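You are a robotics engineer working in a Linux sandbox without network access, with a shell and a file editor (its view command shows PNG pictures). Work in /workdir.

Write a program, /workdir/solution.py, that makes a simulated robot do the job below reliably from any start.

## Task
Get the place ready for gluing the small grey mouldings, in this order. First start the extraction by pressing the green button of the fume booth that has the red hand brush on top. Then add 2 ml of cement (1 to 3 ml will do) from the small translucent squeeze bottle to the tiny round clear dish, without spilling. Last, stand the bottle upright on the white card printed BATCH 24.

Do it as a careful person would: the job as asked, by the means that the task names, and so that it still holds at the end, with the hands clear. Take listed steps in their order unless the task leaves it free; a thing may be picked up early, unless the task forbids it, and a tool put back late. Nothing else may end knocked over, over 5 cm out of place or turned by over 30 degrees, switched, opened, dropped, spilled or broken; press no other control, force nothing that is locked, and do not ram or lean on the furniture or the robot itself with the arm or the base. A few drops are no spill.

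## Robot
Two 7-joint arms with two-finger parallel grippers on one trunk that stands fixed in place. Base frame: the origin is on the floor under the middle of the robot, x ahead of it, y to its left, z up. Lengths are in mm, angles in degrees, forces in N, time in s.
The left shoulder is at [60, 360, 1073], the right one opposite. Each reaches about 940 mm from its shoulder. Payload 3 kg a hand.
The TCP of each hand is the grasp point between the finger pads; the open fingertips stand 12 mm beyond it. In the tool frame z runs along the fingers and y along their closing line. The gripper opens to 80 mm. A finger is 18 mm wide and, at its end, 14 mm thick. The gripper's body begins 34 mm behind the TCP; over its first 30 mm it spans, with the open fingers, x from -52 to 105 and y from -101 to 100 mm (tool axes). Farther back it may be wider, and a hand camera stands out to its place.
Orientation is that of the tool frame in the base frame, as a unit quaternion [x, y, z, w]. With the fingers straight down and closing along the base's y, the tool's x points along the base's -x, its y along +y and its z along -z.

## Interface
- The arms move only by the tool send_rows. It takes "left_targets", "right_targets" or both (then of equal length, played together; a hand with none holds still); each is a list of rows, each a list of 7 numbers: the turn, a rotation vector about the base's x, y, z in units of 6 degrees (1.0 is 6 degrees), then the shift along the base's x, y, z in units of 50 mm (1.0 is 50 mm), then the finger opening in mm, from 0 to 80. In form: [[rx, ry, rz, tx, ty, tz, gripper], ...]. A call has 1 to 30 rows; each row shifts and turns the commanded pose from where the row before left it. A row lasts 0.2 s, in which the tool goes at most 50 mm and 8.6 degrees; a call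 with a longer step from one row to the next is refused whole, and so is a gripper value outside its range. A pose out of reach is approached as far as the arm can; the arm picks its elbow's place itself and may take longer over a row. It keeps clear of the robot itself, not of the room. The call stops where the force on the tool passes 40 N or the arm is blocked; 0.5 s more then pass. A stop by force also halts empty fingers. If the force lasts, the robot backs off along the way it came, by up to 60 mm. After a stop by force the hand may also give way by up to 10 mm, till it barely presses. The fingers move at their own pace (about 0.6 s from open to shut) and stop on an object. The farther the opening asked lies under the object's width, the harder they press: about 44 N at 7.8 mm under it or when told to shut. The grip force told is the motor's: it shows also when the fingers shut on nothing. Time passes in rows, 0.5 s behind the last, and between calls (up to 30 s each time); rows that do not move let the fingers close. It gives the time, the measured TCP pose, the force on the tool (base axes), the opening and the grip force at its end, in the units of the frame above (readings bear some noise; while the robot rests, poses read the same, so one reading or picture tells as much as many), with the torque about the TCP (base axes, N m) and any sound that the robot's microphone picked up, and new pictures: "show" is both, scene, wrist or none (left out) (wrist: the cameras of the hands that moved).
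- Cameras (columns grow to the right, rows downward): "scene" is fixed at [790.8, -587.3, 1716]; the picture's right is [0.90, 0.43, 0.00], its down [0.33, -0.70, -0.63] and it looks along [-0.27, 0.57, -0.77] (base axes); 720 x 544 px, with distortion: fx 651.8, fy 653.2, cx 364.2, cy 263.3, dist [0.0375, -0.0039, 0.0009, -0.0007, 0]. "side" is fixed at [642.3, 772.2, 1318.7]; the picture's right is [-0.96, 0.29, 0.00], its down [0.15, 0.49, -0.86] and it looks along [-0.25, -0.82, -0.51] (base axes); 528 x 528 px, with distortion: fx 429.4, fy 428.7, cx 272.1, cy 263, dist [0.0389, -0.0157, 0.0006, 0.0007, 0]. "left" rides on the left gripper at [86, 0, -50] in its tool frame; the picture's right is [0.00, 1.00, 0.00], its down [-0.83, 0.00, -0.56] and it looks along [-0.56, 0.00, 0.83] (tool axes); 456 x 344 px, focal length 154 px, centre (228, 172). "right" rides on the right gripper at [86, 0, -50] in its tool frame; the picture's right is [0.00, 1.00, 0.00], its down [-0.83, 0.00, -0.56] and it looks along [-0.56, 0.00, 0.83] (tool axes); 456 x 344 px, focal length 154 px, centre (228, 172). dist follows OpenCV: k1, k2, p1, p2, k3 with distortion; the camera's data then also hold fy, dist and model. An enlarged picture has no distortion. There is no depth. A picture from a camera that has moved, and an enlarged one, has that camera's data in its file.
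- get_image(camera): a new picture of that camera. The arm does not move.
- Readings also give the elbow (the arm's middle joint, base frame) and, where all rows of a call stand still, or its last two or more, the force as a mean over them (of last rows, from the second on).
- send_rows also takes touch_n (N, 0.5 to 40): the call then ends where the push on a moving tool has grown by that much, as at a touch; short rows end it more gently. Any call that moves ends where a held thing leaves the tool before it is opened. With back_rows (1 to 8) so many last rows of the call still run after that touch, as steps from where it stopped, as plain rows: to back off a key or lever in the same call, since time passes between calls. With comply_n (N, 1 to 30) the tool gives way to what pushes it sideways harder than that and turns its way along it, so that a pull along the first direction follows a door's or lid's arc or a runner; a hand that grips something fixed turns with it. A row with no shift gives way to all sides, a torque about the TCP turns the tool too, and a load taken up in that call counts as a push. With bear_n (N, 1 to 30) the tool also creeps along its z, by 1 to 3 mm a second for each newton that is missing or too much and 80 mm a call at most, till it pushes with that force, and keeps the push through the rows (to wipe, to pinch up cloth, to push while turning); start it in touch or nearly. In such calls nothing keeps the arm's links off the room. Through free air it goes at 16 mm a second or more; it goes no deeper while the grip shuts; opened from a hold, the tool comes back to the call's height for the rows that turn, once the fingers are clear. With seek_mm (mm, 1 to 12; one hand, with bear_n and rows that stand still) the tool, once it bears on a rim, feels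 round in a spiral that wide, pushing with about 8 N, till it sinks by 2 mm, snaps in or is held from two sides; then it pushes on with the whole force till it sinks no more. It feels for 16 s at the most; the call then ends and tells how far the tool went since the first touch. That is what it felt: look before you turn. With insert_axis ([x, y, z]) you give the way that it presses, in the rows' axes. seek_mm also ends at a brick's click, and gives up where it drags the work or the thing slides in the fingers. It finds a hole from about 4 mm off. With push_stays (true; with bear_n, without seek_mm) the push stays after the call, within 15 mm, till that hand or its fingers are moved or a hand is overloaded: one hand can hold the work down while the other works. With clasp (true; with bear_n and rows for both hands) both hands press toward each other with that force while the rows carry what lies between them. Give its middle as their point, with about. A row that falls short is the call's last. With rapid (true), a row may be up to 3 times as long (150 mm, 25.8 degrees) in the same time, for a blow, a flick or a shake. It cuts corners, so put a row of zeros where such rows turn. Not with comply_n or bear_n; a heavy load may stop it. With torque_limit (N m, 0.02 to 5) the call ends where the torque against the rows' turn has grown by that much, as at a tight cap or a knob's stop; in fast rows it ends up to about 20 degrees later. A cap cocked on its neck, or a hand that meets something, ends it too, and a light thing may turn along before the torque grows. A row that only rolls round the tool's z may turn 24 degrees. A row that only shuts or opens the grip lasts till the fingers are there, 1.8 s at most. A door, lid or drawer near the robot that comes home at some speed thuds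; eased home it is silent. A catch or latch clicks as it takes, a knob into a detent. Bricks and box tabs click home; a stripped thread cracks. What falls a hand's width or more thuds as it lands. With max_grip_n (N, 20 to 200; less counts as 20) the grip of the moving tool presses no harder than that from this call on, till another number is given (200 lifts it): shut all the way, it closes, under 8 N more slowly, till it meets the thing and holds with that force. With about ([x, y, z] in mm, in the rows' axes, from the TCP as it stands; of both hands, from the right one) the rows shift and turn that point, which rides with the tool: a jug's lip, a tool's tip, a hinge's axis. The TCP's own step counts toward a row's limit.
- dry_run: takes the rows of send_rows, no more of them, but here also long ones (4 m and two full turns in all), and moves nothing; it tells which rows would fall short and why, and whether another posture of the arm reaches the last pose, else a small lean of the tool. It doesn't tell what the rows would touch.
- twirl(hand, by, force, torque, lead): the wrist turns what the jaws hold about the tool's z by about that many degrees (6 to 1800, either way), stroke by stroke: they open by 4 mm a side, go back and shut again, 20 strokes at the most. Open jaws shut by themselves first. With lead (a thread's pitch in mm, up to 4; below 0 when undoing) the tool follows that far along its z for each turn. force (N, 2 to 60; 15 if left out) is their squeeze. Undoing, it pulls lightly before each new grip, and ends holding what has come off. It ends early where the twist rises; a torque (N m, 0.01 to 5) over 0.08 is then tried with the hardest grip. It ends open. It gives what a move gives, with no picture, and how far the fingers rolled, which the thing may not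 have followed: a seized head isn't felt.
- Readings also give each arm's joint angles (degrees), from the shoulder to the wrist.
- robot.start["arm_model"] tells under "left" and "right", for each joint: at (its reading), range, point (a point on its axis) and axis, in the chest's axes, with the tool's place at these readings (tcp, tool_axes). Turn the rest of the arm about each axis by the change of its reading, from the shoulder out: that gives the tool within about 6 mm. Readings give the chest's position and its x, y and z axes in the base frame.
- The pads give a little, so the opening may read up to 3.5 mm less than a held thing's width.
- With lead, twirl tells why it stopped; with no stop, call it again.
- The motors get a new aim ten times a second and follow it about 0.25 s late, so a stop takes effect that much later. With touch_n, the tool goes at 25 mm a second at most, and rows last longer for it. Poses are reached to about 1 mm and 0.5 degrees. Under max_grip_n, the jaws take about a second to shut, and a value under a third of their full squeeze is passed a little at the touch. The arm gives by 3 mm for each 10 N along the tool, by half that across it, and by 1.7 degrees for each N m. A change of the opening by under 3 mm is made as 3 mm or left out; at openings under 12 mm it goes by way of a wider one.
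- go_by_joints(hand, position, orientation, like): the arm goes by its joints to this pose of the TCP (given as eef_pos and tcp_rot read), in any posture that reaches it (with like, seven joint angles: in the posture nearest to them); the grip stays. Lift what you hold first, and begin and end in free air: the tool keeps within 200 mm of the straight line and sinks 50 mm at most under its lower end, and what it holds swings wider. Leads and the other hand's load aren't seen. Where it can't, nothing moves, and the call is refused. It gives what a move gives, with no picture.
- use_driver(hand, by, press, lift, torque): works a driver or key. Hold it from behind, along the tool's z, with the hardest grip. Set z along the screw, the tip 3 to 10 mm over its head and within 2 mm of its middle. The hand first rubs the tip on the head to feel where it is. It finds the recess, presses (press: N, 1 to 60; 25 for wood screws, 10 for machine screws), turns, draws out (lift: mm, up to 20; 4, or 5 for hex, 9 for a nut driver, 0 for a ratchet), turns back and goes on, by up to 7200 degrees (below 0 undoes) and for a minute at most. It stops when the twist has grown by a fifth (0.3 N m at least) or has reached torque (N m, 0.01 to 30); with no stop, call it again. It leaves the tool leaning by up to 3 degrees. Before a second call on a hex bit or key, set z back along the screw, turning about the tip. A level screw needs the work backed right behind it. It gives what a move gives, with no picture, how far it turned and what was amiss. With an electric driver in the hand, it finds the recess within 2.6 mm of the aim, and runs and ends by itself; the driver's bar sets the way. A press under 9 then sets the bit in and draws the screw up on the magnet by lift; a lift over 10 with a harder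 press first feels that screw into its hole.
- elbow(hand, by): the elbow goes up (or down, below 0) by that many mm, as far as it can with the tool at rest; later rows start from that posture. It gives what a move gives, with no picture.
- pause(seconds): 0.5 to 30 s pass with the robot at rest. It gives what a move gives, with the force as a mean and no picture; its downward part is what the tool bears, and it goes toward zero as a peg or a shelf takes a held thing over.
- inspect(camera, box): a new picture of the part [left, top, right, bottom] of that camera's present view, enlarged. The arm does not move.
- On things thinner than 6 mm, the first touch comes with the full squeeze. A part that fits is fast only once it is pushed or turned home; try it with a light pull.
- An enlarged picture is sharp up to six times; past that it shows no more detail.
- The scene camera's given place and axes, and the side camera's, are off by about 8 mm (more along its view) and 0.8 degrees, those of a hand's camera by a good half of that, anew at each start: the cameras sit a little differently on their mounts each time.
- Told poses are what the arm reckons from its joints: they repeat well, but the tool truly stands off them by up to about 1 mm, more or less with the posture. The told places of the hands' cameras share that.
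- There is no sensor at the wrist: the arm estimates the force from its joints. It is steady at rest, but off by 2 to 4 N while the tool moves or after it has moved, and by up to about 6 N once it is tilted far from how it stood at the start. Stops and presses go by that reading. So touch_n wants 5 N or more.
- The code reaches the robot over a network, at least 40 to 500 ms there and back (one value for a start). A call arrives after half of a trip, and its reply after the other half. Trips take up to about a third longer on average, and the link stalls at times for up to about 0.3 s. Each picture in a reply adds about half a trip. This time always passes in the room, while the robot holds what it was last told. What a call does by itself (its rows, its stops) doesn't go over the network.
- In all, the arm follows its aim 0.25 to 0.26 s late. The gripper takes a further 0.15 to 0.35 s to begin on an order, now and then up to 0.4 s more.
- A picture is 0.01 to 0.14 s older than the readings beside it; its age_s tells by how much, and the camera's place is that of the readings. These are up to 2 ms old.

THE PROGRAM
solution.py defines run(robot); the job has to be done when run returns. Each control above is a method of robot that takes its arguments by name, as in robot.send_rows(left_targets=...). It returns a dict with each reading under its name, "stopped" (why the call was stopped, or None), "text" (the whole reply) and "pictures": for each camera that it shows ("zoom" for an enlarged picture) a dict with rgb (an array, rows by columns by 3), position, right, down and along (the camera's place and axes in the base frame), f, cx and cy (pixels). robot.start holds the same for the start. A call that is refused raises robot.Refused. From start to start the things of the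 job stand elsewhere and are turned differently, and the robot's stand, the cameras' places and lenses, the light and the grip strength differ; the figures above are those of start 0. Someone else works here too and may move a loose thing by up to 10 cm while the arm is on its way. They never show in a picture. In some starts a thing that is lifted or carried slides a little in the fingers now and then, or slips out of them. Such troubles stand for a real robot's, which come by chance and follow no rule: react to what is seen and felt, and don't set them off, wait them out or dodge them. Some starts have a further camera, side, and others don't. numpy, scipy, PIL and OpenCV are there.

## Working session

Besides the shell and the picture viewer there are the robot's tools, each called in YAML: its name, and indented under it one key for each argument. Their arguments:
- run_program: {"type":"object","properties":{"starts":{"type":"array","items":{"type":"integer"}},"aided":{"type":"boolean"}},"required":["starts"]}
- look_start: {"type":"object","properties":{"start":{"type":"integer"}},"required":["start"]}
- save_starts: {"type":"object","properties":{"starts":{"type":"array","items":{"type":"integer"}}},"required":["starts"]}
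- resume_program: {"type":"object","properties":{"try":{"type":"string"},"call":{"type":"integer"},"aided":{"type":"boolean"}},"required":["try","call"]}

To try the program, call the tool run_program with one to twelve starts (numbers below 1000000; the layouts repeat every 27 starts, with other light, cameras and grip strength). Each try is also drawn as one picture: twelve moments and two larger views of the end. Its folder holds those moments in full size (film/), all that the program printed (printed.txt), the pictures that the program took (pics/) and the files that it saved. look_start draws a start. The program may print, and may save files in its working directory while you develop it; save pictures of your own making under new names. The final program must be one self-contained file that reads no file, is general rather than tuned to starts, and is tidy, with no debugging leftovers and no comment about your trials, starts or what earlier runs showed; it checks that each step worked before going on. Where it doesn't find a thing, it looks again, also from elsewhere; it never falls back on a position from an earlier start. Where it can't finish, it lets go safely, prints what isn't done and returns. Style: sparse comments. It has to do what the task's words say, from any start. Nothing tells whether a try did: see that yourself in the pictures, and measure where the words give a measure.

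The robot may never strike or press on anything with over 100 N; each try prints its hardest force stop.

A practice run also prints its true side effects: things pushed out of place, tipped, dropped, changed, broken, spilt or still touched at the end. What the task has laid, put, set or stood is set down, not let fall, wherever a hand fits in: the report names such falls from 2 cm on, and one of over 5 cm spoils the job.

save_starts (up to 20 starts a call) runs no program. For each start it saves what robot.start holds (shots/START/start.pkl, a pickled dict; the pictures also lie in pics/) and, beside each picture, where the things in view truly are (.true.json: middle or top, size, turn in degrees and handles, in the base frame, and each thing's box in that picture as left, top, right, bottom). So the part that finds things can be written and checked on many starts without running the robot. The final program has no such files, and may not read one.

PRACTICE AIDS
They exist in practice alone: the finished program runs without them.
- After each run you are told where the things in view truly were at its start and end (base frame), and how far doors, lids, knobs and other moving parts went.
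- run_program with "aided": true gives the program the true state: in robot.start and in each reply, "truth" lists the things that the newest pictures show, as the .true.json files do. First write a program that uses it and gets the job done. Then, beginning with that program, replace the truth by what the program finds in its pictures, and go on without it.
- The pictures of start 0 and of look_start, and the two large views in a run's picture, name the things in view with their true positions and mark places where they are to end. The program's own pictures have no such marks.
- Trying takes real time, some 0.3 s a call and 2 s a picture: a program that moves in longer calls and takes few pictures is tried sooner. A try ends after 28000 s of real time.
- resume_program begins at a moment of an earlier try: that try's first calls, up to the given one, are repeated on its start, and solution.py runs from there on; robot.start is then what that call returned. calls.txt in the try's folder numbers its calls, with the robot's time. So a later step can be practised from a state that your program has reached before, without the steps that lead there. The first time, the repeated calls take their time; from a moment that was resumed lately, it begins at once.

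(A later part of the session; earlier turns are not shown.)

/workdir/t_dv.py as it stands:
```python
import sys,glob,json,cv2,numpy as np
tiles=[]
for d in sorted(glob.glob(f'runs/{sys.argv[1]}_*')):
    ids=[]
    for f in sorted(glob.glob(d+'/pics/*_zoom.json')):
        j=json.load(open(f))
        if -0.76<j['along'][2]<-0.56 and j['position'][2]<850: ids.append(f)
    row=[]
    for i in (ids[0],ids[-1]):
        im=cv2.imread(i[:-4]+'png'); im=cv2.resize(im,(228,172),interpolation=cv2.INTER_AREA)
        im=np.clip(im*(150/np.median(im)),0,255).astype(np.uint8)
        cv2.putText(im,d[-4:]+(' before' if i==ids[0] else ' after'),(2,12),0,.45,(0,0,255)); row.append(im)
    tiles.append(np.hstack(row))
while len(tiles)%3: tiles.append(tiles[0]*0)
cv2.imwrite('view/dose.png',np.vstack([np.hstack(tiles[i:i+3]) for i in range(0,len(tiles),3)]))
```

run_program:
  starts: [502,503,504,505,506,507,508,510,511,512]

```text
start 502: the program ran to its end; ended at 160 s after 106 calls; force stops 0; side effects: none; picture: runs/079_start502/film.png
truly, at the start (base frame, mm): green start button of the left fume booth middle [844.0, -213.0, 898.0], slid to -0.0 (shut 0.0, open 4.0); squeeze bottle of plastic cement middle [603.0, 337.0, 791.0], turned 172.0 degrees; clear cement dish middle [761.0, 370.0, 753.0], turned 127.0 degrees; batch card middle [447.0, 321.0, 751.0], turned -57.0 degrees; red stop button of the left fume booth middle [844.0, -219.0, 985.0], slid to -0.0 (shut 0.0, open 4.0); big blue parts bin middle [639.0, -307.0, 790.0], turned -95.0 degrees; cone peg middle [586.0, 204.0, 752.0], turned 150.0 degrees; black-headed moulding middle [654.0, -55.0, 754.0], turned 80.0 degrees; cone peg middle [606.0, 220.0, 752.0], turned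 -70.0 degrees; black-headed moulding middle [642.0, -37.0, 754.0], turned -130.0 degrees; cone peg middle [602.0, 201.0, 752.0], turned 160.0 degrees; black-headed moulding middle [677.0, -48.0, 754.0], turned -80.0 degrees; cone peg middle [594.0, 187.0, 752.0], turned -30.0 degrees; black-headed moulding middle [628.0, -21.0, 754.0], turned 170.0 degrees; cone peg middle [620.0, 221.0, 752.0], turned 10.0 degrees; black-headed moulding middle [613.0, -12.0, 754.0], turned 110.0 degrees
truly, at the end (base frame, mm): green start button of the left fume booth middle [844.0, -213.0, 898.0], slid to -0.0 (shut 0.0, open 4.0); squeeze bottle of plastic cement middle [448.0, 320.0, 794.0], turned -143.0 degrees; clear cement dish middle [761.0, 370.0, 753.0], turned 127.0 degrees; batch card middle [447.0, 321.0, 751.0], turned -57.0 degrees
truly, parts that move: green start button of the left fume booth slides from 0 (shut) to 4 (open) mm: -0 at the start, -0 to 3.8 on the way, -0 at the end; red stop button of the left fume booth slides from 0 (shut) to 4 (open) mm: -0 at the start, -0 to -0 on the way, -0 at the end; fan speed knob of the left fume booth turns from 0 (shut) to 120 (open) degrees: 0 at the start, 0 to 0 on the way, 0 at the end; thumb key of the lighter slides from 0 (shut) to 5 (open) mm: -0 at the start, -0 to -0 on the way, -0 at the end
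survey| 40 b 0.53 [604.5 337.5] | 44 c 0.73 [448.9 321.1] | 51 d 0.74 [761.5 369.4] | 57 b 0.50 [603.8 335.8] | 61 b 0.32 [602.9 336.2] | FILL 24.25| .18.7 ......78 d 0.67 [761.3 369.8] | 
DOSE h75 l0 L 4.1| (11.9) .>19.2 L None| (12.2) .>19.2 L None| (12.1) .>19.1 L 5.8| (12.1) .>18.6 L 6.5| given 1.71/1.67| .......139 c 0.57 [447.8 320.4] | ..touch 0.4| .150 b 0.40 [447.7 319.5] | 155 b 0.39 [447.8 319.5] | FILL lost 2.05| Done: the extraction is on, about 1.7 ml were added, and the bottle stands on the card.

start 503: the program ran to its end; ended at 212 s after 108 calls; force stops 0; side effects: none; picture: runs/079_start503/film.png
truly, at the start (base frame, mm): green start button of the left fume booth middle [844.0, -213.0, 898.0], slid to -0.0 (shut 0.0, open 4.0); squeeze bottle of plastic cement middle [521.0, 411.0, 791.0], turned 35.0 degrees; clear cement dish middle [543.0, 294.0, 753.0], turned -48.0 degrees; batch card middle [513.0, 189.0, 751.0], turned 80.0 degrees; cone peg middle [586.0, 204.0, 752.0], turned 150.0 degrees; cone peg middle [606.0, 220.0, 752.0], turned -70.0 degrees; cone peg middle [602.0, 201.0, 752.0], turned 160.0 degrees; cone peg middle [594.0, 187.0, 752.0], turned -30.0 degrees; cone peg middle [586.0, 173.0, 752.0], turned 70.0 degrees; cone peg middle [620.0, 221.0, 752.0], turned 10.0 degrees; cone peg middle [615.0, 195.0, 752.0], turned -10.0 degrees; cone peg middle [607.0, 181.0, 752.0], turned 25.0 degrees; cone peg middle [632.0, 208.0, 752.0], turned -120.0 degrees; plain-headed moulding middle [650.0, 277.0, 754.0], turned -65.0 degrees; cone peg middle [609.0, 163.0, 752.0], turned -140.0 degrees; cone peg middle [630.0, 192.0, 752.0], turned 110.0 degrees
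truly, at the end (base frame, mm): green start button of the left fume booth middle [844.0, -213.0, 898.0], slid to -0.0 (shut 0.0, open 4.0); squeeze bottle of plastic cement middle [513.0, 188.0, 794.0], turned 50.0 degrees; clear cement dish middle [543.0, 294.0, 753.0], turned -48.0 degrees; batch card middle [513.0, 189.0, 751.0], turned 80.0 degrees
truly, parts that move: green start button of the left fume booth slides from 0 (shut) to 4 (open) mm: -0 at the start, -0 to 3.7 on the way, -0 at the end; red stop button of the left fume booth slides from 0 (shut) to 4 (open) mm: -0 at the start, -0 to -0 on the way, -0 at the end; fan speed knob of the left fume booth turns from 0 (shut) to 120 (open) degrees: 0 at the start, 0 to 0 on the way, 0 at the end
survey| 49 b 0.37 [522.2 410. ] | 55 c 0.66 [513.3 189. ] | 62 d 0.77 [543.4 293.3] | 69 b 0.56 [521.7 410.4] | 76 b 0.34 [520.5 409.2] | FILL 24.25| .17.7 .......104 d 0.75 [542.5 293.1] | 
DOSE h60 l0 L 5.1| (8.3) 20.6 (10.7) 20.5 (9.9) 20.4 (13.4) .>20.8 L None| (13.3) .>20.5 L 6.3| (13.5) .>20.7 L 7.3| (13.3) .>20.5 L 7.5| given 1.75/1.74| ....185 c 0.55 [512.6 186.7] | ..notouch 0.1| .201 b 0.31 [512.9 186.5] | 206 b 0.33 [513.3 186.8] | FILL lost 1.75| Done: the extraction is on, about 1.7 ml were added, and the bottle stands on the card.

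start 504: the program ran to its end; ended at 193 s after 114 calls; force stops 0; side effects: none; picture: runs/079_start504/film.png
truly, at the start (base frame, mm): green start button of the left fume booth middle [844.0, -263.0, 898.0], slid to -0.0 (shut 0.0, open 4.0); squeeze bottle of plastic cement middle [555.0, 85.0, 791.0], turned 77.0 degrees; clear cement dish middle [589.0, 212.0, 753.0], turned 72.0 degrees; batch card middle [321.0, 189.0, 751.0], turned 64.0 degrees; sheet of paper with paint spots middle [908.0, 355.0, 1060.0], its own corners [[854.0, 406.0, 1060.0], [862.0, 297.0, 1060.0], [962.0, 304.0, 1060.0], [954.0, 413.0, 1060.0]], 100% lying open; plain-headed moulding middle [650.0, 227.0, 754.0], turned -65.0 degrees; beige tray of sorted mouldings middle [667.0, -691.0, 759.0], turned -96.0 degrees; cone peg middle [606.0, 170.0, 752.0], turned -70.0 degrees; small moulding middle [661.0, 301.0, 752.0], turned -90.0 degrees; cone peg middle [586.0, 154.0, 752.0], turned 150.0 degrees; cone peg middle [620.0, 172.0, 752.0], turned 10.0 degrees; cone peg middle [602.0, 151.0, 752.0], turned 160.0 degrees; small moulding middle [674.0, 283.0, 752.0], turned -40.0 degrees; cone peg middle [632.0, 158.0, 752.0], turned -120.0 degrees; cone peg middle [615.0, 145.0, 752.0], turned -10.0 degrees; cone peg middle [594.0, 138.0, 752.0], turned -30.0 degrees
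truly, at the end (base frame, mm): green start button of the left fume booth middle [844.0, -263.0, 898.0], slid to -0.0 (shut 0.0, open 4.0); squeeze bottle of plastic cement middle [320.0, 190.0, 794.0], turned 31.0 degrees; clear cement dish middle [589.0, 212.0, 753.0], turned 72.0 degrees; batch card middle [321.0, 189.0, 751.0], turned 64.0 degrees
truly, parts that move: green start button of the left fume booth slides from 0 (shut) to 4 (open) mm: -0 at the start, -0 to 4 on the way, -0 at the end; red stop button of the left fume booth slides from 0 (shut) to 4 (open) mm: -0 at the start, -0 to -0 on the way, -0 at the end; fan speed knob of the left fume booth turns from 0 (shut) to 120 (open) degrees: 0 at the start, 0 to 0 on the way, 0 at the end
survey| 47 b 0.33 [557.4  85.1] | 53 c 0.67 [321.8 190. ] | 59 d 0.67 [590.2 212.2] | 66 b 0.47 [556.2  85.2] | 72 b 0.30 [554.5  86.6] | FILL 24.5| .18.6 .......96 d 0.64 [588.8 213.1] | 
DOSE h-105 l0 L 4.8| (11.8) .>18.2 L None| (12.3) .>18.9 L None| (12.2) .>18.7 L 6.4| (12.4) .>18.3 L 6.7| (11.2) .>18.2 L 7.1| given 1.81/1.94| .......171 c 0.50 [320.3 190.4] | ..touch 0.2| .184 b 0.31 [321.  191.2] | 189 b 0.31 [320.7 191.1] | FILL lost 1.60| Done: the extraction is on, about 1.8 ml were added, and the bottle stands on the card.

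start 505: the program ran to its end; ended at 216 s after 135 calls; force stops 0; side effects: none; picture: runs/079_start505/film.png
truly, at the start (base frame, mm): green start button of the left fume booth middle [894.0, -213.0, 898.0], slid to -0.0 (shut 0.0, open 4.0); squeeze bottle of plastic cement middle [615.0, 403.0, 791.0], turned 35.0 degrees; clear cement dish middle [784.0, 274.0, 753.0], turned -176.0 degrees; batch card middle [458.0, 172.0, 751.0], turned -73.0 degrees; cone peg middle [636.0, 204.0, 752.0], turned 150.0 degrees; cone peg middle [656.0, 220.0, 752.0], turned -70.0 degrees; cone peg middle [652.0, 201.0, 752.0], turned 160.0 degrees; cone peg middle [644.0, 188.0, 752.0], turned -30.0 degrees; cone peg middle [636.0, 173.0, 752.0], turned 70.0 degrees; cone peg middle [670.0, 222.0, 752.0], turned 10.0 degrees; cone peg middle [665.0, 195.0, 752.0], turned -10.0 degrees; cone peg middle [657.0, 181.0, 752.0], turned 25.0 degrees; cone peg middle [682.0, 208.0, 752.0], turned -120.0 degrees; cone peg middle [659.0, 163.0, 752.0], turned -140.0 degrees; plain-headed moulding middle [700.0, 277.0, 754.0], turned -65.0 degrees; cone peg middle [680.0, 192.0, 752.0], turned 110.0 degrees
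truly, at the end (base frame, mm): green start button of the left fume booth middle [894.0, -213.0, 898.0], slid to -0.0 (shut 0.0, open 4.0); squeeze bottle of plastic cement middle [457.0, 171.0, 794.0], turned 130.0 degrees; clear cement dish middle [784.0, 274.0, 753.0], turned -176.0 degrees; batch card middle [458.0, 172.0, 751.0], turned -73.0 degrees
truly, parts that move: green start button of the left fume booth slides from 0 (shut) to 4 (open) mm: -0 at the start, -0 to 3.8 on the way, -0 at the end; red stop button of the left fume booth slides from 0 (shut) to 4 (open) mm: -0 at the start, -0 to -0 on the way, -0 at the end; fan speed knob of the left fume booth turns from 0 (shut) to 120 (open) degrees: 0 at the start, 0 to 0 on the way, 0 at the end; thumb key of the lighter slides from 0 (shut) to 5 (open) mm: -0 at the start, -0 to -0 on the way, -0 at the end
survey| 44 b 0.57 [615.1 403.1] | 50 c 0.73 [458.6 172.3] | 57 d 0.78 [784.4 273.9] | 64 b 0.51 [614.5 403.4] | 68 b 0.35 [615.3 403.2] | FILL 24.05| .17.7 h18.7 p66 [-50.9   0.1  21.4]|ASIDE| touch 4.9| h3.6 p66 [-54.3   0.4  22.3]|84 b 0.43 [615.1 401. ] | 86 b 0.35 [615.7 401.4] | FILL 24.1| .18.0 ..h2.8 p69 [-35.7   0.4  13.7]|......111 d 0.74 [784.2 274.1] | 
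DOSE h75 l0 L 4.3| (8.2) 20.0 (10.8) h4.4 p74 [-36.8   0.4   9.8]|20.2 given 0.00/0.00| h3.6 p73 [-35.6   0.4  10.6]|..139 d 0.78 [784.  274.1] | 
DOSE h75 l0 L 4.2| (12.2) .>20.9 L None| (11.5) .>20.2 L 5.5| (11.3) .>20.5 L 6.3| given 1.56/1.60| ......j+0.6 194 c 0.59 [458.4 171.6] | ..touch 0.5| .208 b 0.37 [457.4 171.8] | 213 b 0.35 [457.4 171.9] | FILL lost 1.67| Done: the extraction is on, about 1.6 ml were added, and the bottle stands on the card.

start 506: the program ran to its end; ended at 237 s after 156 calls; force stops 0; side effects: none; picture: runs/079_start506/film.png
truly, at the start (base frame, mm): green start button of the left fume booth middle [844.0, -213.0, 898.0], slid to -0.0 (shut 0.0, open 4.0); squeeze bottle of plastic cement middle [527.0, 436.0, 791.0], turned 30.0 degrees; clear cement dish middle [713.0, 93.0, 753.0], turned -2.0 degrees; batch card middle [300.0, 258.0, 751.0], turned 168.0 degrees; red stop button of the left fume booth middle [844.0, -219.0, 985.0], slid to -0.0 (shut 0.0, open 4.0); fan speed knob of the left fume booth middle [841.0, -219.0, 820.0], turned to 0.0 degrees (shut 0.0, open 120.0); black-headed moulding middle [654.0, -55.0, 754.0], turned 80.0 degrees; black-headed moulding middle [688.0, -37.0, 754.0], turned -60.0 degrees; black-headed moulding middle [642.0, -37.0, 754.0], turned -130.0 degrees; black-headed moulding middle [706.0, -32.0, 754.0], turned 30.0 degrees; big blue parts bin middle [639.0, -307.0, 790.0], turned -95.0 degrees; black-headed moulding middle [628.0, -21.0, 754.0], turned 170.0 degrees; black-headed moulding middle [724.0, -17.0, 754.0], turned -30.0 degrees; black-headed moulding middle [613.0, -12.0, 754.0], turned 110.0 degrees; black-headed moulding middle [599.0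, -4.0, 754.0], turned -160.0 degrees; black-headed moulding middle [740.0, 13.0, 754.0], turned 10.0 degrees
truly, at the end (base frame, mm): green start button of the left fume booth middle [844.0, -213.0, 898.0], slid to -0.0 (shut 0.0, open 4.0); squeeze bottle of plastic cement middle [298.0, 259.0, 794.0], turned 128.0 degrees; clear cement dish middle [713.0, 93.0, 753.0], turned -2.0 degrees; batch card middle [300.0, 258.0, 751.0], turned 168.0 degrees
truly, parts that move: green start button of the left fume booth slides from 0 (shut) to 4 (open) mm: -0 at the start, -0 to 3.4 on the way, -0 at the end; red stop button of the left fume booth slides from 0 (shut) to 4 (open) mm: -0 at the start, -0 to -0 on the way, -0 at the end; fan speed knob of the left fume booth turns from 0 (shut) to 120 (open) degrees: 0 at the start, 0 to 0 on the way, 0 at the end; thumb key of the lighter slides from 0 (shut) to 5 (open) mm: -0 at the start, -0 to -0 on the way, -0 at the end
survey| 44 b 0.37 [527.5 436.1] | 49 c 0.72 [299.4 258. ] | 56 d 0.75 [713.3  93. ] | 63 b 0.31 [527.4 436.4] | 68 b 0.32 [526.8 434.9] | FILL 24.2| .18.2 j+0.4 h18.5 p66 [-51.4  -0.5  25.4]|ASIDE| touch 1.0| .85 b 0.40 [528. 395.] | 87 b 0.35 [527.8 395. ] | FILL 24.3| .18.4 ...........115 d 0.68 [714.3  93.9] | 
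DOSE h255 l4 L 4.7| (11.5) .>18.0 L None| (11.4) .>18.3 L 6.2| (11.9) .>17.8 L 6.6| (8.3) 18.3 (14.3) h2.9 p70 [-36.8  -0.6  13.6]|18.1 given 1.27/1.16| h4.0 p71 [-37.1  -0.6  12.6]|..169 d 0.60 [712.8  92.9] | 
DOSE h-135 l0 L 6.8| (11.3) .>18.2 L 7.0| (14.5) 18.7 (11.5) .>18.0 L 7.5| given 1.93/1.96| ......j+1.2 .217 c 0.61 [298.2 258.1] | ..touch 0.4| .228 b 0.32 [297.4 258.1] | 233 b 0.32 [297.7 258.1] | FILL lost 2.87| Done: the extraction is on, about 1.9 ml were added, and the bottle stands on the card.

start 507: the program ran to its end; ended at 229 s after 126 calls; force stops 0; side effects: none; picture: runs/079_start507/film.png
truly, at the start (base frame, mm): green start button of the left fume booth middle [844.0, -213.0, 898.0], slid to -0.0 (shut 0.0, open 4.0); squeeze bottle of plastic cement middle [570.0, 308.0, 791.0], turned -175.0 degrees; clear cement dish middle [533.0, 406.0, 753.0], turned 175.0 degrees; batch card middle [308.0, 385.0, 751.0], turned -85.0 degrees; red stop button of the left fume booth middle [844.0, -219.0, 985.0], slid to -0.0 (shut 0.0, open 4.0); big blue parts bin middle [639.0, -307.0, 790.0], turned -95.0 degrees; black-headed moulding middle [599.0, -5.0, 754.0], turned -160.0 degrees; fan speed knob of the left fume booth middle [841.0, -219.0, 820.0], turned to 0.0 degrees (shut 0.0, open 120.0); black-headed moulding middle [605.0, 17.0, 754.0], turned 150.0 degrees; cone peg middle [586.0, 204.0, 752.0], turned 150.0 degrees; black-headed moulding middle [618.0, 33.0, 754.0], turned 110.0 degrees; cone peg middle [606.0, 220.0, 752.0], turned -70.0 degrees; black-headed moulding middle [636.0, 42.0, 754.0], turned 60.0 degrees; cone peg middle [602.0, 201.0, 752.0], turned 160.0 degrees; cone peg middle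 [594.0, 187.0, 752.0], turned -30.0 degrees; black-headed moulding middle [661.0, 47.0, 754.0], turned 160.0 degrees
truly, at the end (base frame, mm): green start button of the left fume booth middle [844.0, -213.0, 898.0], slid to -0.0 (shut 0.0, open 4.0); squeeze bottle of plastic cement middle [307.0, 384.0, 794.0], turned -111.0 degrees; clear cement dish middle [533.0, 406.0, 753.0], turned 175.0 degrees; batch card middle [308.0, 385.0, 751.0], turned -85.0 degrees
truly, parts that move: green start button of the left fume booth slides from 0 (shut) to 4 (open) mm: -0 at the start, -0 to 3.6 on the way, -0 at the end; red stop button of the left fume booth slides from 0 (shut) to 4 (open) mm: -0 at the start, -0 to -0 on the way, -0 at the end; fan speed knob of the left fume booth turns from 0 (shut) to 120 (open) degrees: 0 at the start, 0 to 0 on the way, 0 at the end
survey| 47 b 0.35 [571.6 307.1] | 52 c 0.64 [308.3 384.5] | 58 d 0.72 [533.2 405.6] | 65 b 0.48 [570.4 308. ] | 71 b 0.36 [570.1 307.2] | FILL 24.05| .18.9 ...90 d 0.75 [533.3 405.8] | 
DOSE h120 l0 L 4.7| (15.8) 18.9 (12.5) .>18.5 L None| (12.5) .>18.0 L 6.1| (11.8) j-1.1 >18.7 L 6.4| (11.6) .>19.8 L 7.3| given 1.75/1.60| ..h18.5 p66 [-50.9   0.3  25.7]|ASIDE| touch 4.6| h3.6 p66 [-53.8   0.5  27.9]|166 b 0.37 [442.2 323.8] | 168 b 0.33 [441.8 323.9] | .19.4 h18.0 p66 [-52.    0.4  23.6]|ASIDE| touch 0.3| .186 b 0.36 [441.8 324.2] | 188 b 0.34 [441.7 324.6] | .19.6 ....204 c 0.55 [307.9 384.4] | ..touch 0.2| .219 b 0.32 [306.9 384.5] | 224 b 0.33 [306.9 384.5] | FILL lost 1.75| Done: the extraction is on, about 1.7 ml were added, and the bottle stands on the card.

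start 508: the program ran to its end; ended at 216 s after 112 calls; force stops 0; side effects: none; picture: runs/079_start508/film.png
truly, at the start (base frame, mm): green start button of the left fume booth middle [844.0, -213.0, 898.0], slid to -0.0 (shut 0.0, open 4.0); squeeze bottle of plastic cement middle [597.0, 381.0, 791.0], turned -47.0 degrees; clear cement dish middle [704.0, 92.0, 753.0], turned -161.0 degrees; batch card middle [325.0, 336.0, 751.0], turned 35.0 degrees; sheet of paper with paint spots middle [908.0, 405.0, 1060.0], its own corners [[854.0, 456.0, 1060.0], [862.0, 347.0, 1060.0], [962.0, 354.0, 1060.0], [954.0, 463.0, 1060.0]], 100% lying open; plain-headed moulding middle [650.0, 277.0, 754.0], turned -65.0 degrees; cone peg middle [606.0, 220.0, 752.0], turned -70.0 degrees; cone peg middle [620.0, 222.0, 752.0], turned 10.0 degrees; cone peg middle [586.0, 204.0, 752.0], turned 150.0 degrees; cone peg middle [602.0, 201.0, 752.0], turned 160.0 degrees; cone peg middle [632.0, 208.0, 752.0], turned -120.0 degrees; cone peg middle [615.0, 195.0, 752.0], turned -10.0 degrees; cone peg middle [594.0, 188.0, 752.0], turned -30.0 degrees; cone peg middle [630.0, 192.0, 752.0], turned 110.0 degrees; cone peg middle [607.0, 181.0, 752.0], turned 25.0 degrees; cone peg middle [586.0, 173.0, 752.0], turned 70.0 degrees
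truly, at the end (base frame, mm): green start button of the left fume booth middle [844.0, -213.0, 898.0], slid to -0.0 (shut 0.0, open 4.0); squeeze bottle of plastic cement middle [327.0, 338.0, 794.0], turned 13.0 degrees; clear cement dish middle [704.0, 92.0, 753.0], turned -161.0 degrees; batch card middle [325.0, 336.0, 751.0], turned 36.0 degrees
truly, parts that move: green start button of the left fume booth slides from 0 (shut) to 4 (open) mm: -0 at the start, -0 to 3.7 on the way, -0 at the end; red stop button of the left fume booth slides from 0 (shut) to 4 (open) mm: -0 at the start, -0 to -0 on the way, -0 at the end; fan speed knob of the left fume booth turns from 0 (shut) to 120 (open) degrees: 0 at the start, 0 to 0 on the way, 0 at the end
survey| 52 b 0.47 [595.8 381.4] | 58 c 0.74 [324.1 336.8] | 66 d 0.72 [703.7  91.6] | 74 b 0.40 [596.3 379.1] d7| 85 b 0.37 [598.4 381.5] | FILL 24.35| .19.9 .........116 d 0.75 [704.2  91.5] | 
DOSE h-30 l8 L 4.8| (9.3) 20.4 (10.8) .>20.5 L None| (10.9) .>20.8 L 6.2| (11.2) .>20.6 L 6.8| given 1.60/1.74| ........189 c 0.65 [325.5 336.9] | ..touch 0.3| .206 b 0.38 [326.7 338.7] | 211 b 0.37 [326.7 338.9] | FILL lost 0.10| Done: the extraction is on, about 1.6 ml were added, and the bottle stands on the card.

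start 510: the program ran to its end; ended at 379 s after 208 calls; force stops 0; side effects: none; picture: runs/079_start510/film.png
truly, at the start (base frame, mm): green start button of the left fume booth middle [894.0, -163.0, 898.0], slid to -0.0 (shut 0.0, open 4.0); squeeze bottle of plastic cement middle [665.0, 434.0, 791.0], turned -159.0 degrees; clear cement dish middle [771.0, 317.0, 753.0], turned 55.0 degrees; batch card middle [445.0, 314.0, 751.0], turned 82.0 degrees; cone peg middle [636.0, 254.0, 752.0], turned 150.0 degrees; beige tray of sorted mouldings middle [717.0, -591.0, 759.0], turned -96.0 degrees; cone peg middle [644.0, 237.0, 752.0], turned -30.0 degrees; cone peg middle [636.0, 223.0, 752.0], turned 70.0 degrees; cone peg middle [656.0, 270.0, 752.0], turned -70.0 degrees; cone peg middle [652.0, 251.0, 752.0], turned 160.0 degrees; cone peg middle [657.0, 231.0, 752.0], turned 25.0 degrees; cone peg middle [665.0, 245.0, 752.0], turned -10.0 degrees; cone peg middle [670.0, 271.0, 752.0], turned 10.0 degrees; cone peg middle [659.0, 213.0, 752.0], turned -140.0 degrees; cone peg middle [682.0, 258.0, 752.0], turned -120.0 degrees; cone peg middle [680.0, 242.0, 752.0], turned 110.0 degrees
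truly, at the end (base frame, mm): green start button of the left fume booth middle [894.0, -163.0, 898.0], slid to -0.0 (shut 0.0, open 4.0); squeeze bottle of plastic cement middle [445.0, 313.0, 794.0], turned 3.0 degrees; clear cement dish middle [771.0, 317.0, 753.0], turned 55.0 degrees; batch card middle [445.0, 314.0, 751.0], turned 82.0 degrees
truly, parts that move: green start button of the left fume booth slides from 0 (shut) to 4 (open) mm: -0 at the start, -0 to 3.7 on the way, -0 at the end; red stop button of the left fume booth slides from 0 (shut) to 4 (open) mm: -0 at the start, -0 to -0 on the way, -0 at the end; fan speed knob of the left fume booth turns from 0 (shut) to 120 (open) degrees: 0 at the start, 0 to 0 on the way, 0 at the end; thumb key of the lighter slides from 0 (shut) to 5 (open) mm: -0 at the start, -0 to -0 on the way, -0 at the end
survey| 45 b 0.53 [666.4 430.9] | 50 c 0.79 [445.9 312.2] | 58 d 0.77 [772.  316.7] | 64 b 0.57 [666.3 432.8] | 73 b 0.43 [664.2 432.7] | FILL 24.0| .16.5 j+0.0 ....j-2.5 .98 d 0.71 [770.5 315.6] | 
DOSE h75 l0 L 4.9| (7.7) 16.5 (13.5) .>16.2 L 4.9| (13.4) h4.6 p60 [-31.7  -0.1  23.1]|16.9 given 0.08/0.16| h5.1 p60 [-30.5  -0.2  23.1]|ASIDE| touch 1.1| .143 b 0.41 [748.1 237.8] | 155 b 0.45 [750.1 237.8] | .16.1 ....j+0.4 .j+0.0 j+0.9 h3.9 p64 [-35.2  -0.1  21.1]|..196 d 0.76 [770.4 315.6] | 
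DOSE h60 l0 L 4.9| (8.0) 16.1 (10.5) 15.6 (15.8) 16.5 (10.7) .>16.2 L None| (10.7) 15.9 (13.3) .>16.1 L None| (13.9) .>16.0 L 6.2| (13.9) .>16.3 L 6.1| (13.7) .>15.6 L 6.6| (13.5) .>16.1 L 6.4| (13.7) h5.6 p59 [-31.9  -0.2  24.7]|16.1 given 1.15/1.20| h6.2 p58 [-31.6  -0.2  25.2]|ASIDE| touch 0.6| .303 b 0.43 [730.3 246.5] | 305 b 0.37 [730.3 246.4] | .16.5 ...320 d 0.71 [770.4 315.8] | 
DOSE h60 l0 L 6.6| (10.8) .>16.3 L 7.3| given 1.57/1.53| ......356 c 0.62 [444.6 313.1] | ..touch 1.0| .370 b 0.43 [444.4 311.1] | 375 b 0.44 [444.4 311.4] | FILL lost 1.60| Done: the extraction is on, about 1.6 ml were added, and the bottle stands on the card.

start 511: the program ran to its end; ended at 201 s after 125 calls; force stops 0; side effects: none; picture: runs/079_start511/film.png
truly, at the start (base frame, mm): green start button of the left fume booth middle [844.0, -263.0, 898.0], slid to -0.0 (shut 0.0, open 4.0); squeeze bottle of plastic cement middle [552.0, 236.0, 791.0], turned 163.0 degrees; clear cement dish middle [734.0, 201.0, 753.0], turned 153.0 degrees; batch card middle [377.0, 284.0, 751.0], turned 37.0 degrees; sheet of paper with paint spots middle [908.0, 355.0, 1060.0], its own corners [[854.0, 406.0, 1060.0], [862.0, 296.0, 1060.0], [962.0, 303.0, 1060.0], [954.0, 413.0, 1060.0]], 100% lying open; plain-headed moulding middle [650.0, 227.0, 754.0], turned -65.0 degrees; cone peg middle [602.0, 151.0, 752.0], turned 160.0 degrees; cone peg middle [609.0, 113.0, 752.0], turned -140.0 degrees; plate moulding middle [795.0, 249.0, 752.0], turned 80.0 degrees; plate moulding middle [794.0, 267.0, 752.0], turned -30.0 degrees; crumpled tape scrap middle [757.0, 135.0, 753.0], turned -125.0 degrees; plain-headed moulding middle [800.0, 231.0, 754.0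], turned 110.0 degrees; cone peg middle [682.0, 77.0, 752.0], turned 50.0 degrees; plate moulding middle [808.0, 258.0, 752.0], turned -80.0 degrees; blue dispensing needle middle [748.0, 118.0, 753.0], turned -148.0 degrees; plain-headed moulding middle [811.0, 301.0, 754.0], turned 30.0 degrees
truly, at the end (base frame, mm): green start button of the left fume booth middle [844.0, -263.0, 898.0], slid to -0.0 (shut 0.0, open 4.0); squeeze bottle of plastic cement middle [378.0, 283.0, 794.0], turned -46.0 degrees; clear cement dish middle [734.0, 201.0, 753.0], turned 153.0 degrees; batch card middle [377.0, 284.0, 751.0], turned 37.0 degrees
truly, parts that move: green start button of the left fume booth slides from 0 (shut) to 4 (open) mm: -0 at the start, -0 to 4 on the way, -0 at the end; red stop button of the left fume booth slides from 0 (shut) to 4 (open) mm: -0 at the start, -0 to -0 on the way, -0 at the end; fan speed knob of the left fume booth turns from 0 (shut) to 120 (open) degrees: 0 at the start, 0 to 0 on the way, 0 at the end; thumb key of the lighter slides from 0 (shut) to 5 (open) mm: -0 at the start, -0 to -0 on the way, -0 at the end
survey| 41 b 0.38 [553.3 236.4] | 47 c 0.73 [377.5 285. ] | 55 d 0.78 [733.4 201.2] | 61 b 0.47 [551.9 236.4] | 64 b 0.37 [551.6 235.6] | FILL 23.95| .20.3 ..........95 d 0.76 [734.  200.2] | 
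DOSE h-300 l0 L 4.4| (10.5) 20.5 (14.4) .>19.6 L None| (14.1) .>20.0 L None| (14.1) .>19.6 L 6.0| (14.3) .>20.4 L 6.2| (14.7) 20.0 (11.1) .>19.6 L 6.9| given 1.85/1.87| ........177 c 0.64 [378.1 283.9] | ..touch -0.1| .191 b 0.40 [378.3 282.9] | 196 b 0.41 [378.4 282.9] | FILL lost 1.90| Done: the extraction is on, about 1.8 ml were added, and the bottle stands on the card.

start 512: the program ran to its end; ended at 185 s after 119 calls; force stops 0; side effects: none; picture: runs/079_start512/film.png
truly, at the start (base frame, mm): green start button of the left fume booth middle [894.0, -263.0, 898.0], slid to -0.0 (shut 0.0, open 4.0); squeeze bottle of plastic cement middle [653.0, 319.0, 791.0], turned 58.0 degrees; clear cement dish middle [605.0, 19.0, 753.0], turned 63.0 degrees; batch card middle [460.0, 386.0, 751.0], turned 130.0 degrees; cone peg middle [636.0, 154.0, 752.0], turned 150.0 degrees; cone peg middle [656.0, 170.0, 752.0], turned -70.0 degrees; cone peg middle [652.0, 151.0, 752.0], turned 160.0 degrees; cone peg middle [670.0, 172.0, 752.0], turned 10.0 degrees; cone peg middle [644.0, 138.0, 752.0], turned -30.0 degrees; cone peg middle [665.0, 145.0, 752.0], turned -10.0 degrees; cone peg middle [682.0, 158.0, 752.0], turned -120.0 degrees; plain-headed moulding middle [700.0, 227.0, 754.0], turned -65.0 degrees; cone peg middle [657.0, 131.0, 752.0], turned 25.0 degrees; cone peg middle [680.0, 142.0, 752.0], turned 110.0 degrees; sheet of paper with paint spots middle [958.0, 355.0, 1060.0], its own corners [[904.0, 406.0, 1060.0], [912.0, 297.0, 1060.0], [1012.0, 304.0, 1060.0], [1004.0, 413.0, 1060.0]], 100% lying open; crumpled tape scrap middle [807.0, 136.0, 753.0], turned -125.0 degrees
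truly, at the end (base frame, mm): green start button of the left fume booth middle [894.0, -263.0, 898.0], slid to -0.0 (shut 0.0, open 4.0); squeeze bottle of plastic cement middle [460.0, 383.0, 794.0], turned -152.0 degrees; clear cement dish middle [605.0, 19.0, 753.0], turned 63.0 degrees; batch card middle [460.0, 386.0, 751.0], turned 130.0 degrees
truly, parts that move: green start button of the left fume booth slides from 0 (shut) to 4 (open) mm: -0 at the start, -0 to 3.5 on the way, -0 at the end; red stop button of the left fume booth slides from 0 (shut) to 4 (open) mm: -0 at the start, -0 to -0 on the way, -0 at the end; fan speed knob of the left fume booth turns from 0 (shut) to 120 (open) degrees: 0 at the start, 0 to 0 on the way, 0 at the end
survey| 42 b 0.55 [654.  317.9] | 46 c 0.72 [461.9 384.5] | 54 d 0.80 [606.3  18.2] | 61 b 0.54 [653.9 317.9] | 67 b 0.34 [652.6 318.9] | FILL 24.15| .17.7 .........92 d 0.83 [604.7  19.3] | 
DOSE h-15 l0 L 4.9| (16.9) 17.5 (13.1) .>20.3 L None| (13.5) .>20.7 L None| (13.8) .>20.6 L 6.2| (13.7) .>20.9 L 7.1| given 1.66/1.70| .........164 c 0.62 [460.5 384.3] | ..touch 0.4| .176 b 0.40 [460.5 382.3] | 181 b 0.36 [460.9 382.5] | FILL lost 2.42| Done: the extraction is on, about 1.7 ml were added, and the bottle stands on the card.
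```

```bash
cd /workdir && ls && cp -r src src_v10 2>/dev/null; python t_dv.py 079 && ls view
```

```text
build.py
dev.py
e.py
e1.py
e10.py
e11.py
e12.py
e13.py
e2.py
e3.py
e4.py
e5.py
e6.py
e7.py
e8.py
e9.py
ed.py
fh.dat
kin.py
lev1.py
lib0.py
mk.py
mont.py
mp.py
orth.py
ov.py
p.py
pics
r1.py
r2.py
r2base.py
r3.py
runs
shots
solution.py
solution_v9_clean.py
src
src_v1
src_v2
src_v3
src_v4
src_v5
src_v6
src_v7
src_v8
src_v9
start0
t_bot.py
t_bt.py
t_but.py
t_cal.py
t_card.py
t_cls.py
t_cr.py
t_d2.py
t_dg.py
t_dish.py
t_dish3.py
t_dl.py
t_dl2.py
t_ds.py
t_dt.py
t_dv.py
t_dw.py
t_dw2.py
t_ex.py
t_fb.py
t_fd.py
t_fd2.py
t_fd3.py
t_fd4.py
t_fd5.py
t_feas.py
t_fh.py
t_fh2.py
t_fill.py
t_fill2.py
t_geo.py
t_h2.py
t_h3.py
t_hold.py
t_hold2.py
t_hp.py
t_ih.py
t_lay.py
t_lean.py
t_lev.py
t_lev2.py
t_lev3.py
t_lev4.py
t_lev5.py
t_lev6.py
t_low.py
t_lv10.py
t_lv11.py
t_lv12.py
t_lv13.py
t_lv7.py
t_lv8.py
t_lv9.py
t_ly.py
t_mv.py
t_nw.py
t_nw2.py
t_nw3.py
t_nw4.py
t_nw5.py
t_pad.py
t_pitch.py
t_plane.py
t_prof.py
t_pud.py
t_pz.py
t_rect.py
t_rh.py
t_rh2.py
t_scan.py
t_sd.py
t_sd2.py
t_seq.py
t_side.py
t_side2.py
t_sim.py
t_sim2.py
t_sim3.py
t_sim4.py
t_sing.py
t_tab.py
t_v.py
t_x1.py
t_x2.py
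tab.py
tl.py
view
x1.py
x2.py
x3.py
x4.py
x5.py
a.png
b.png
c.png
dips.png
dose.png
seq.png
```

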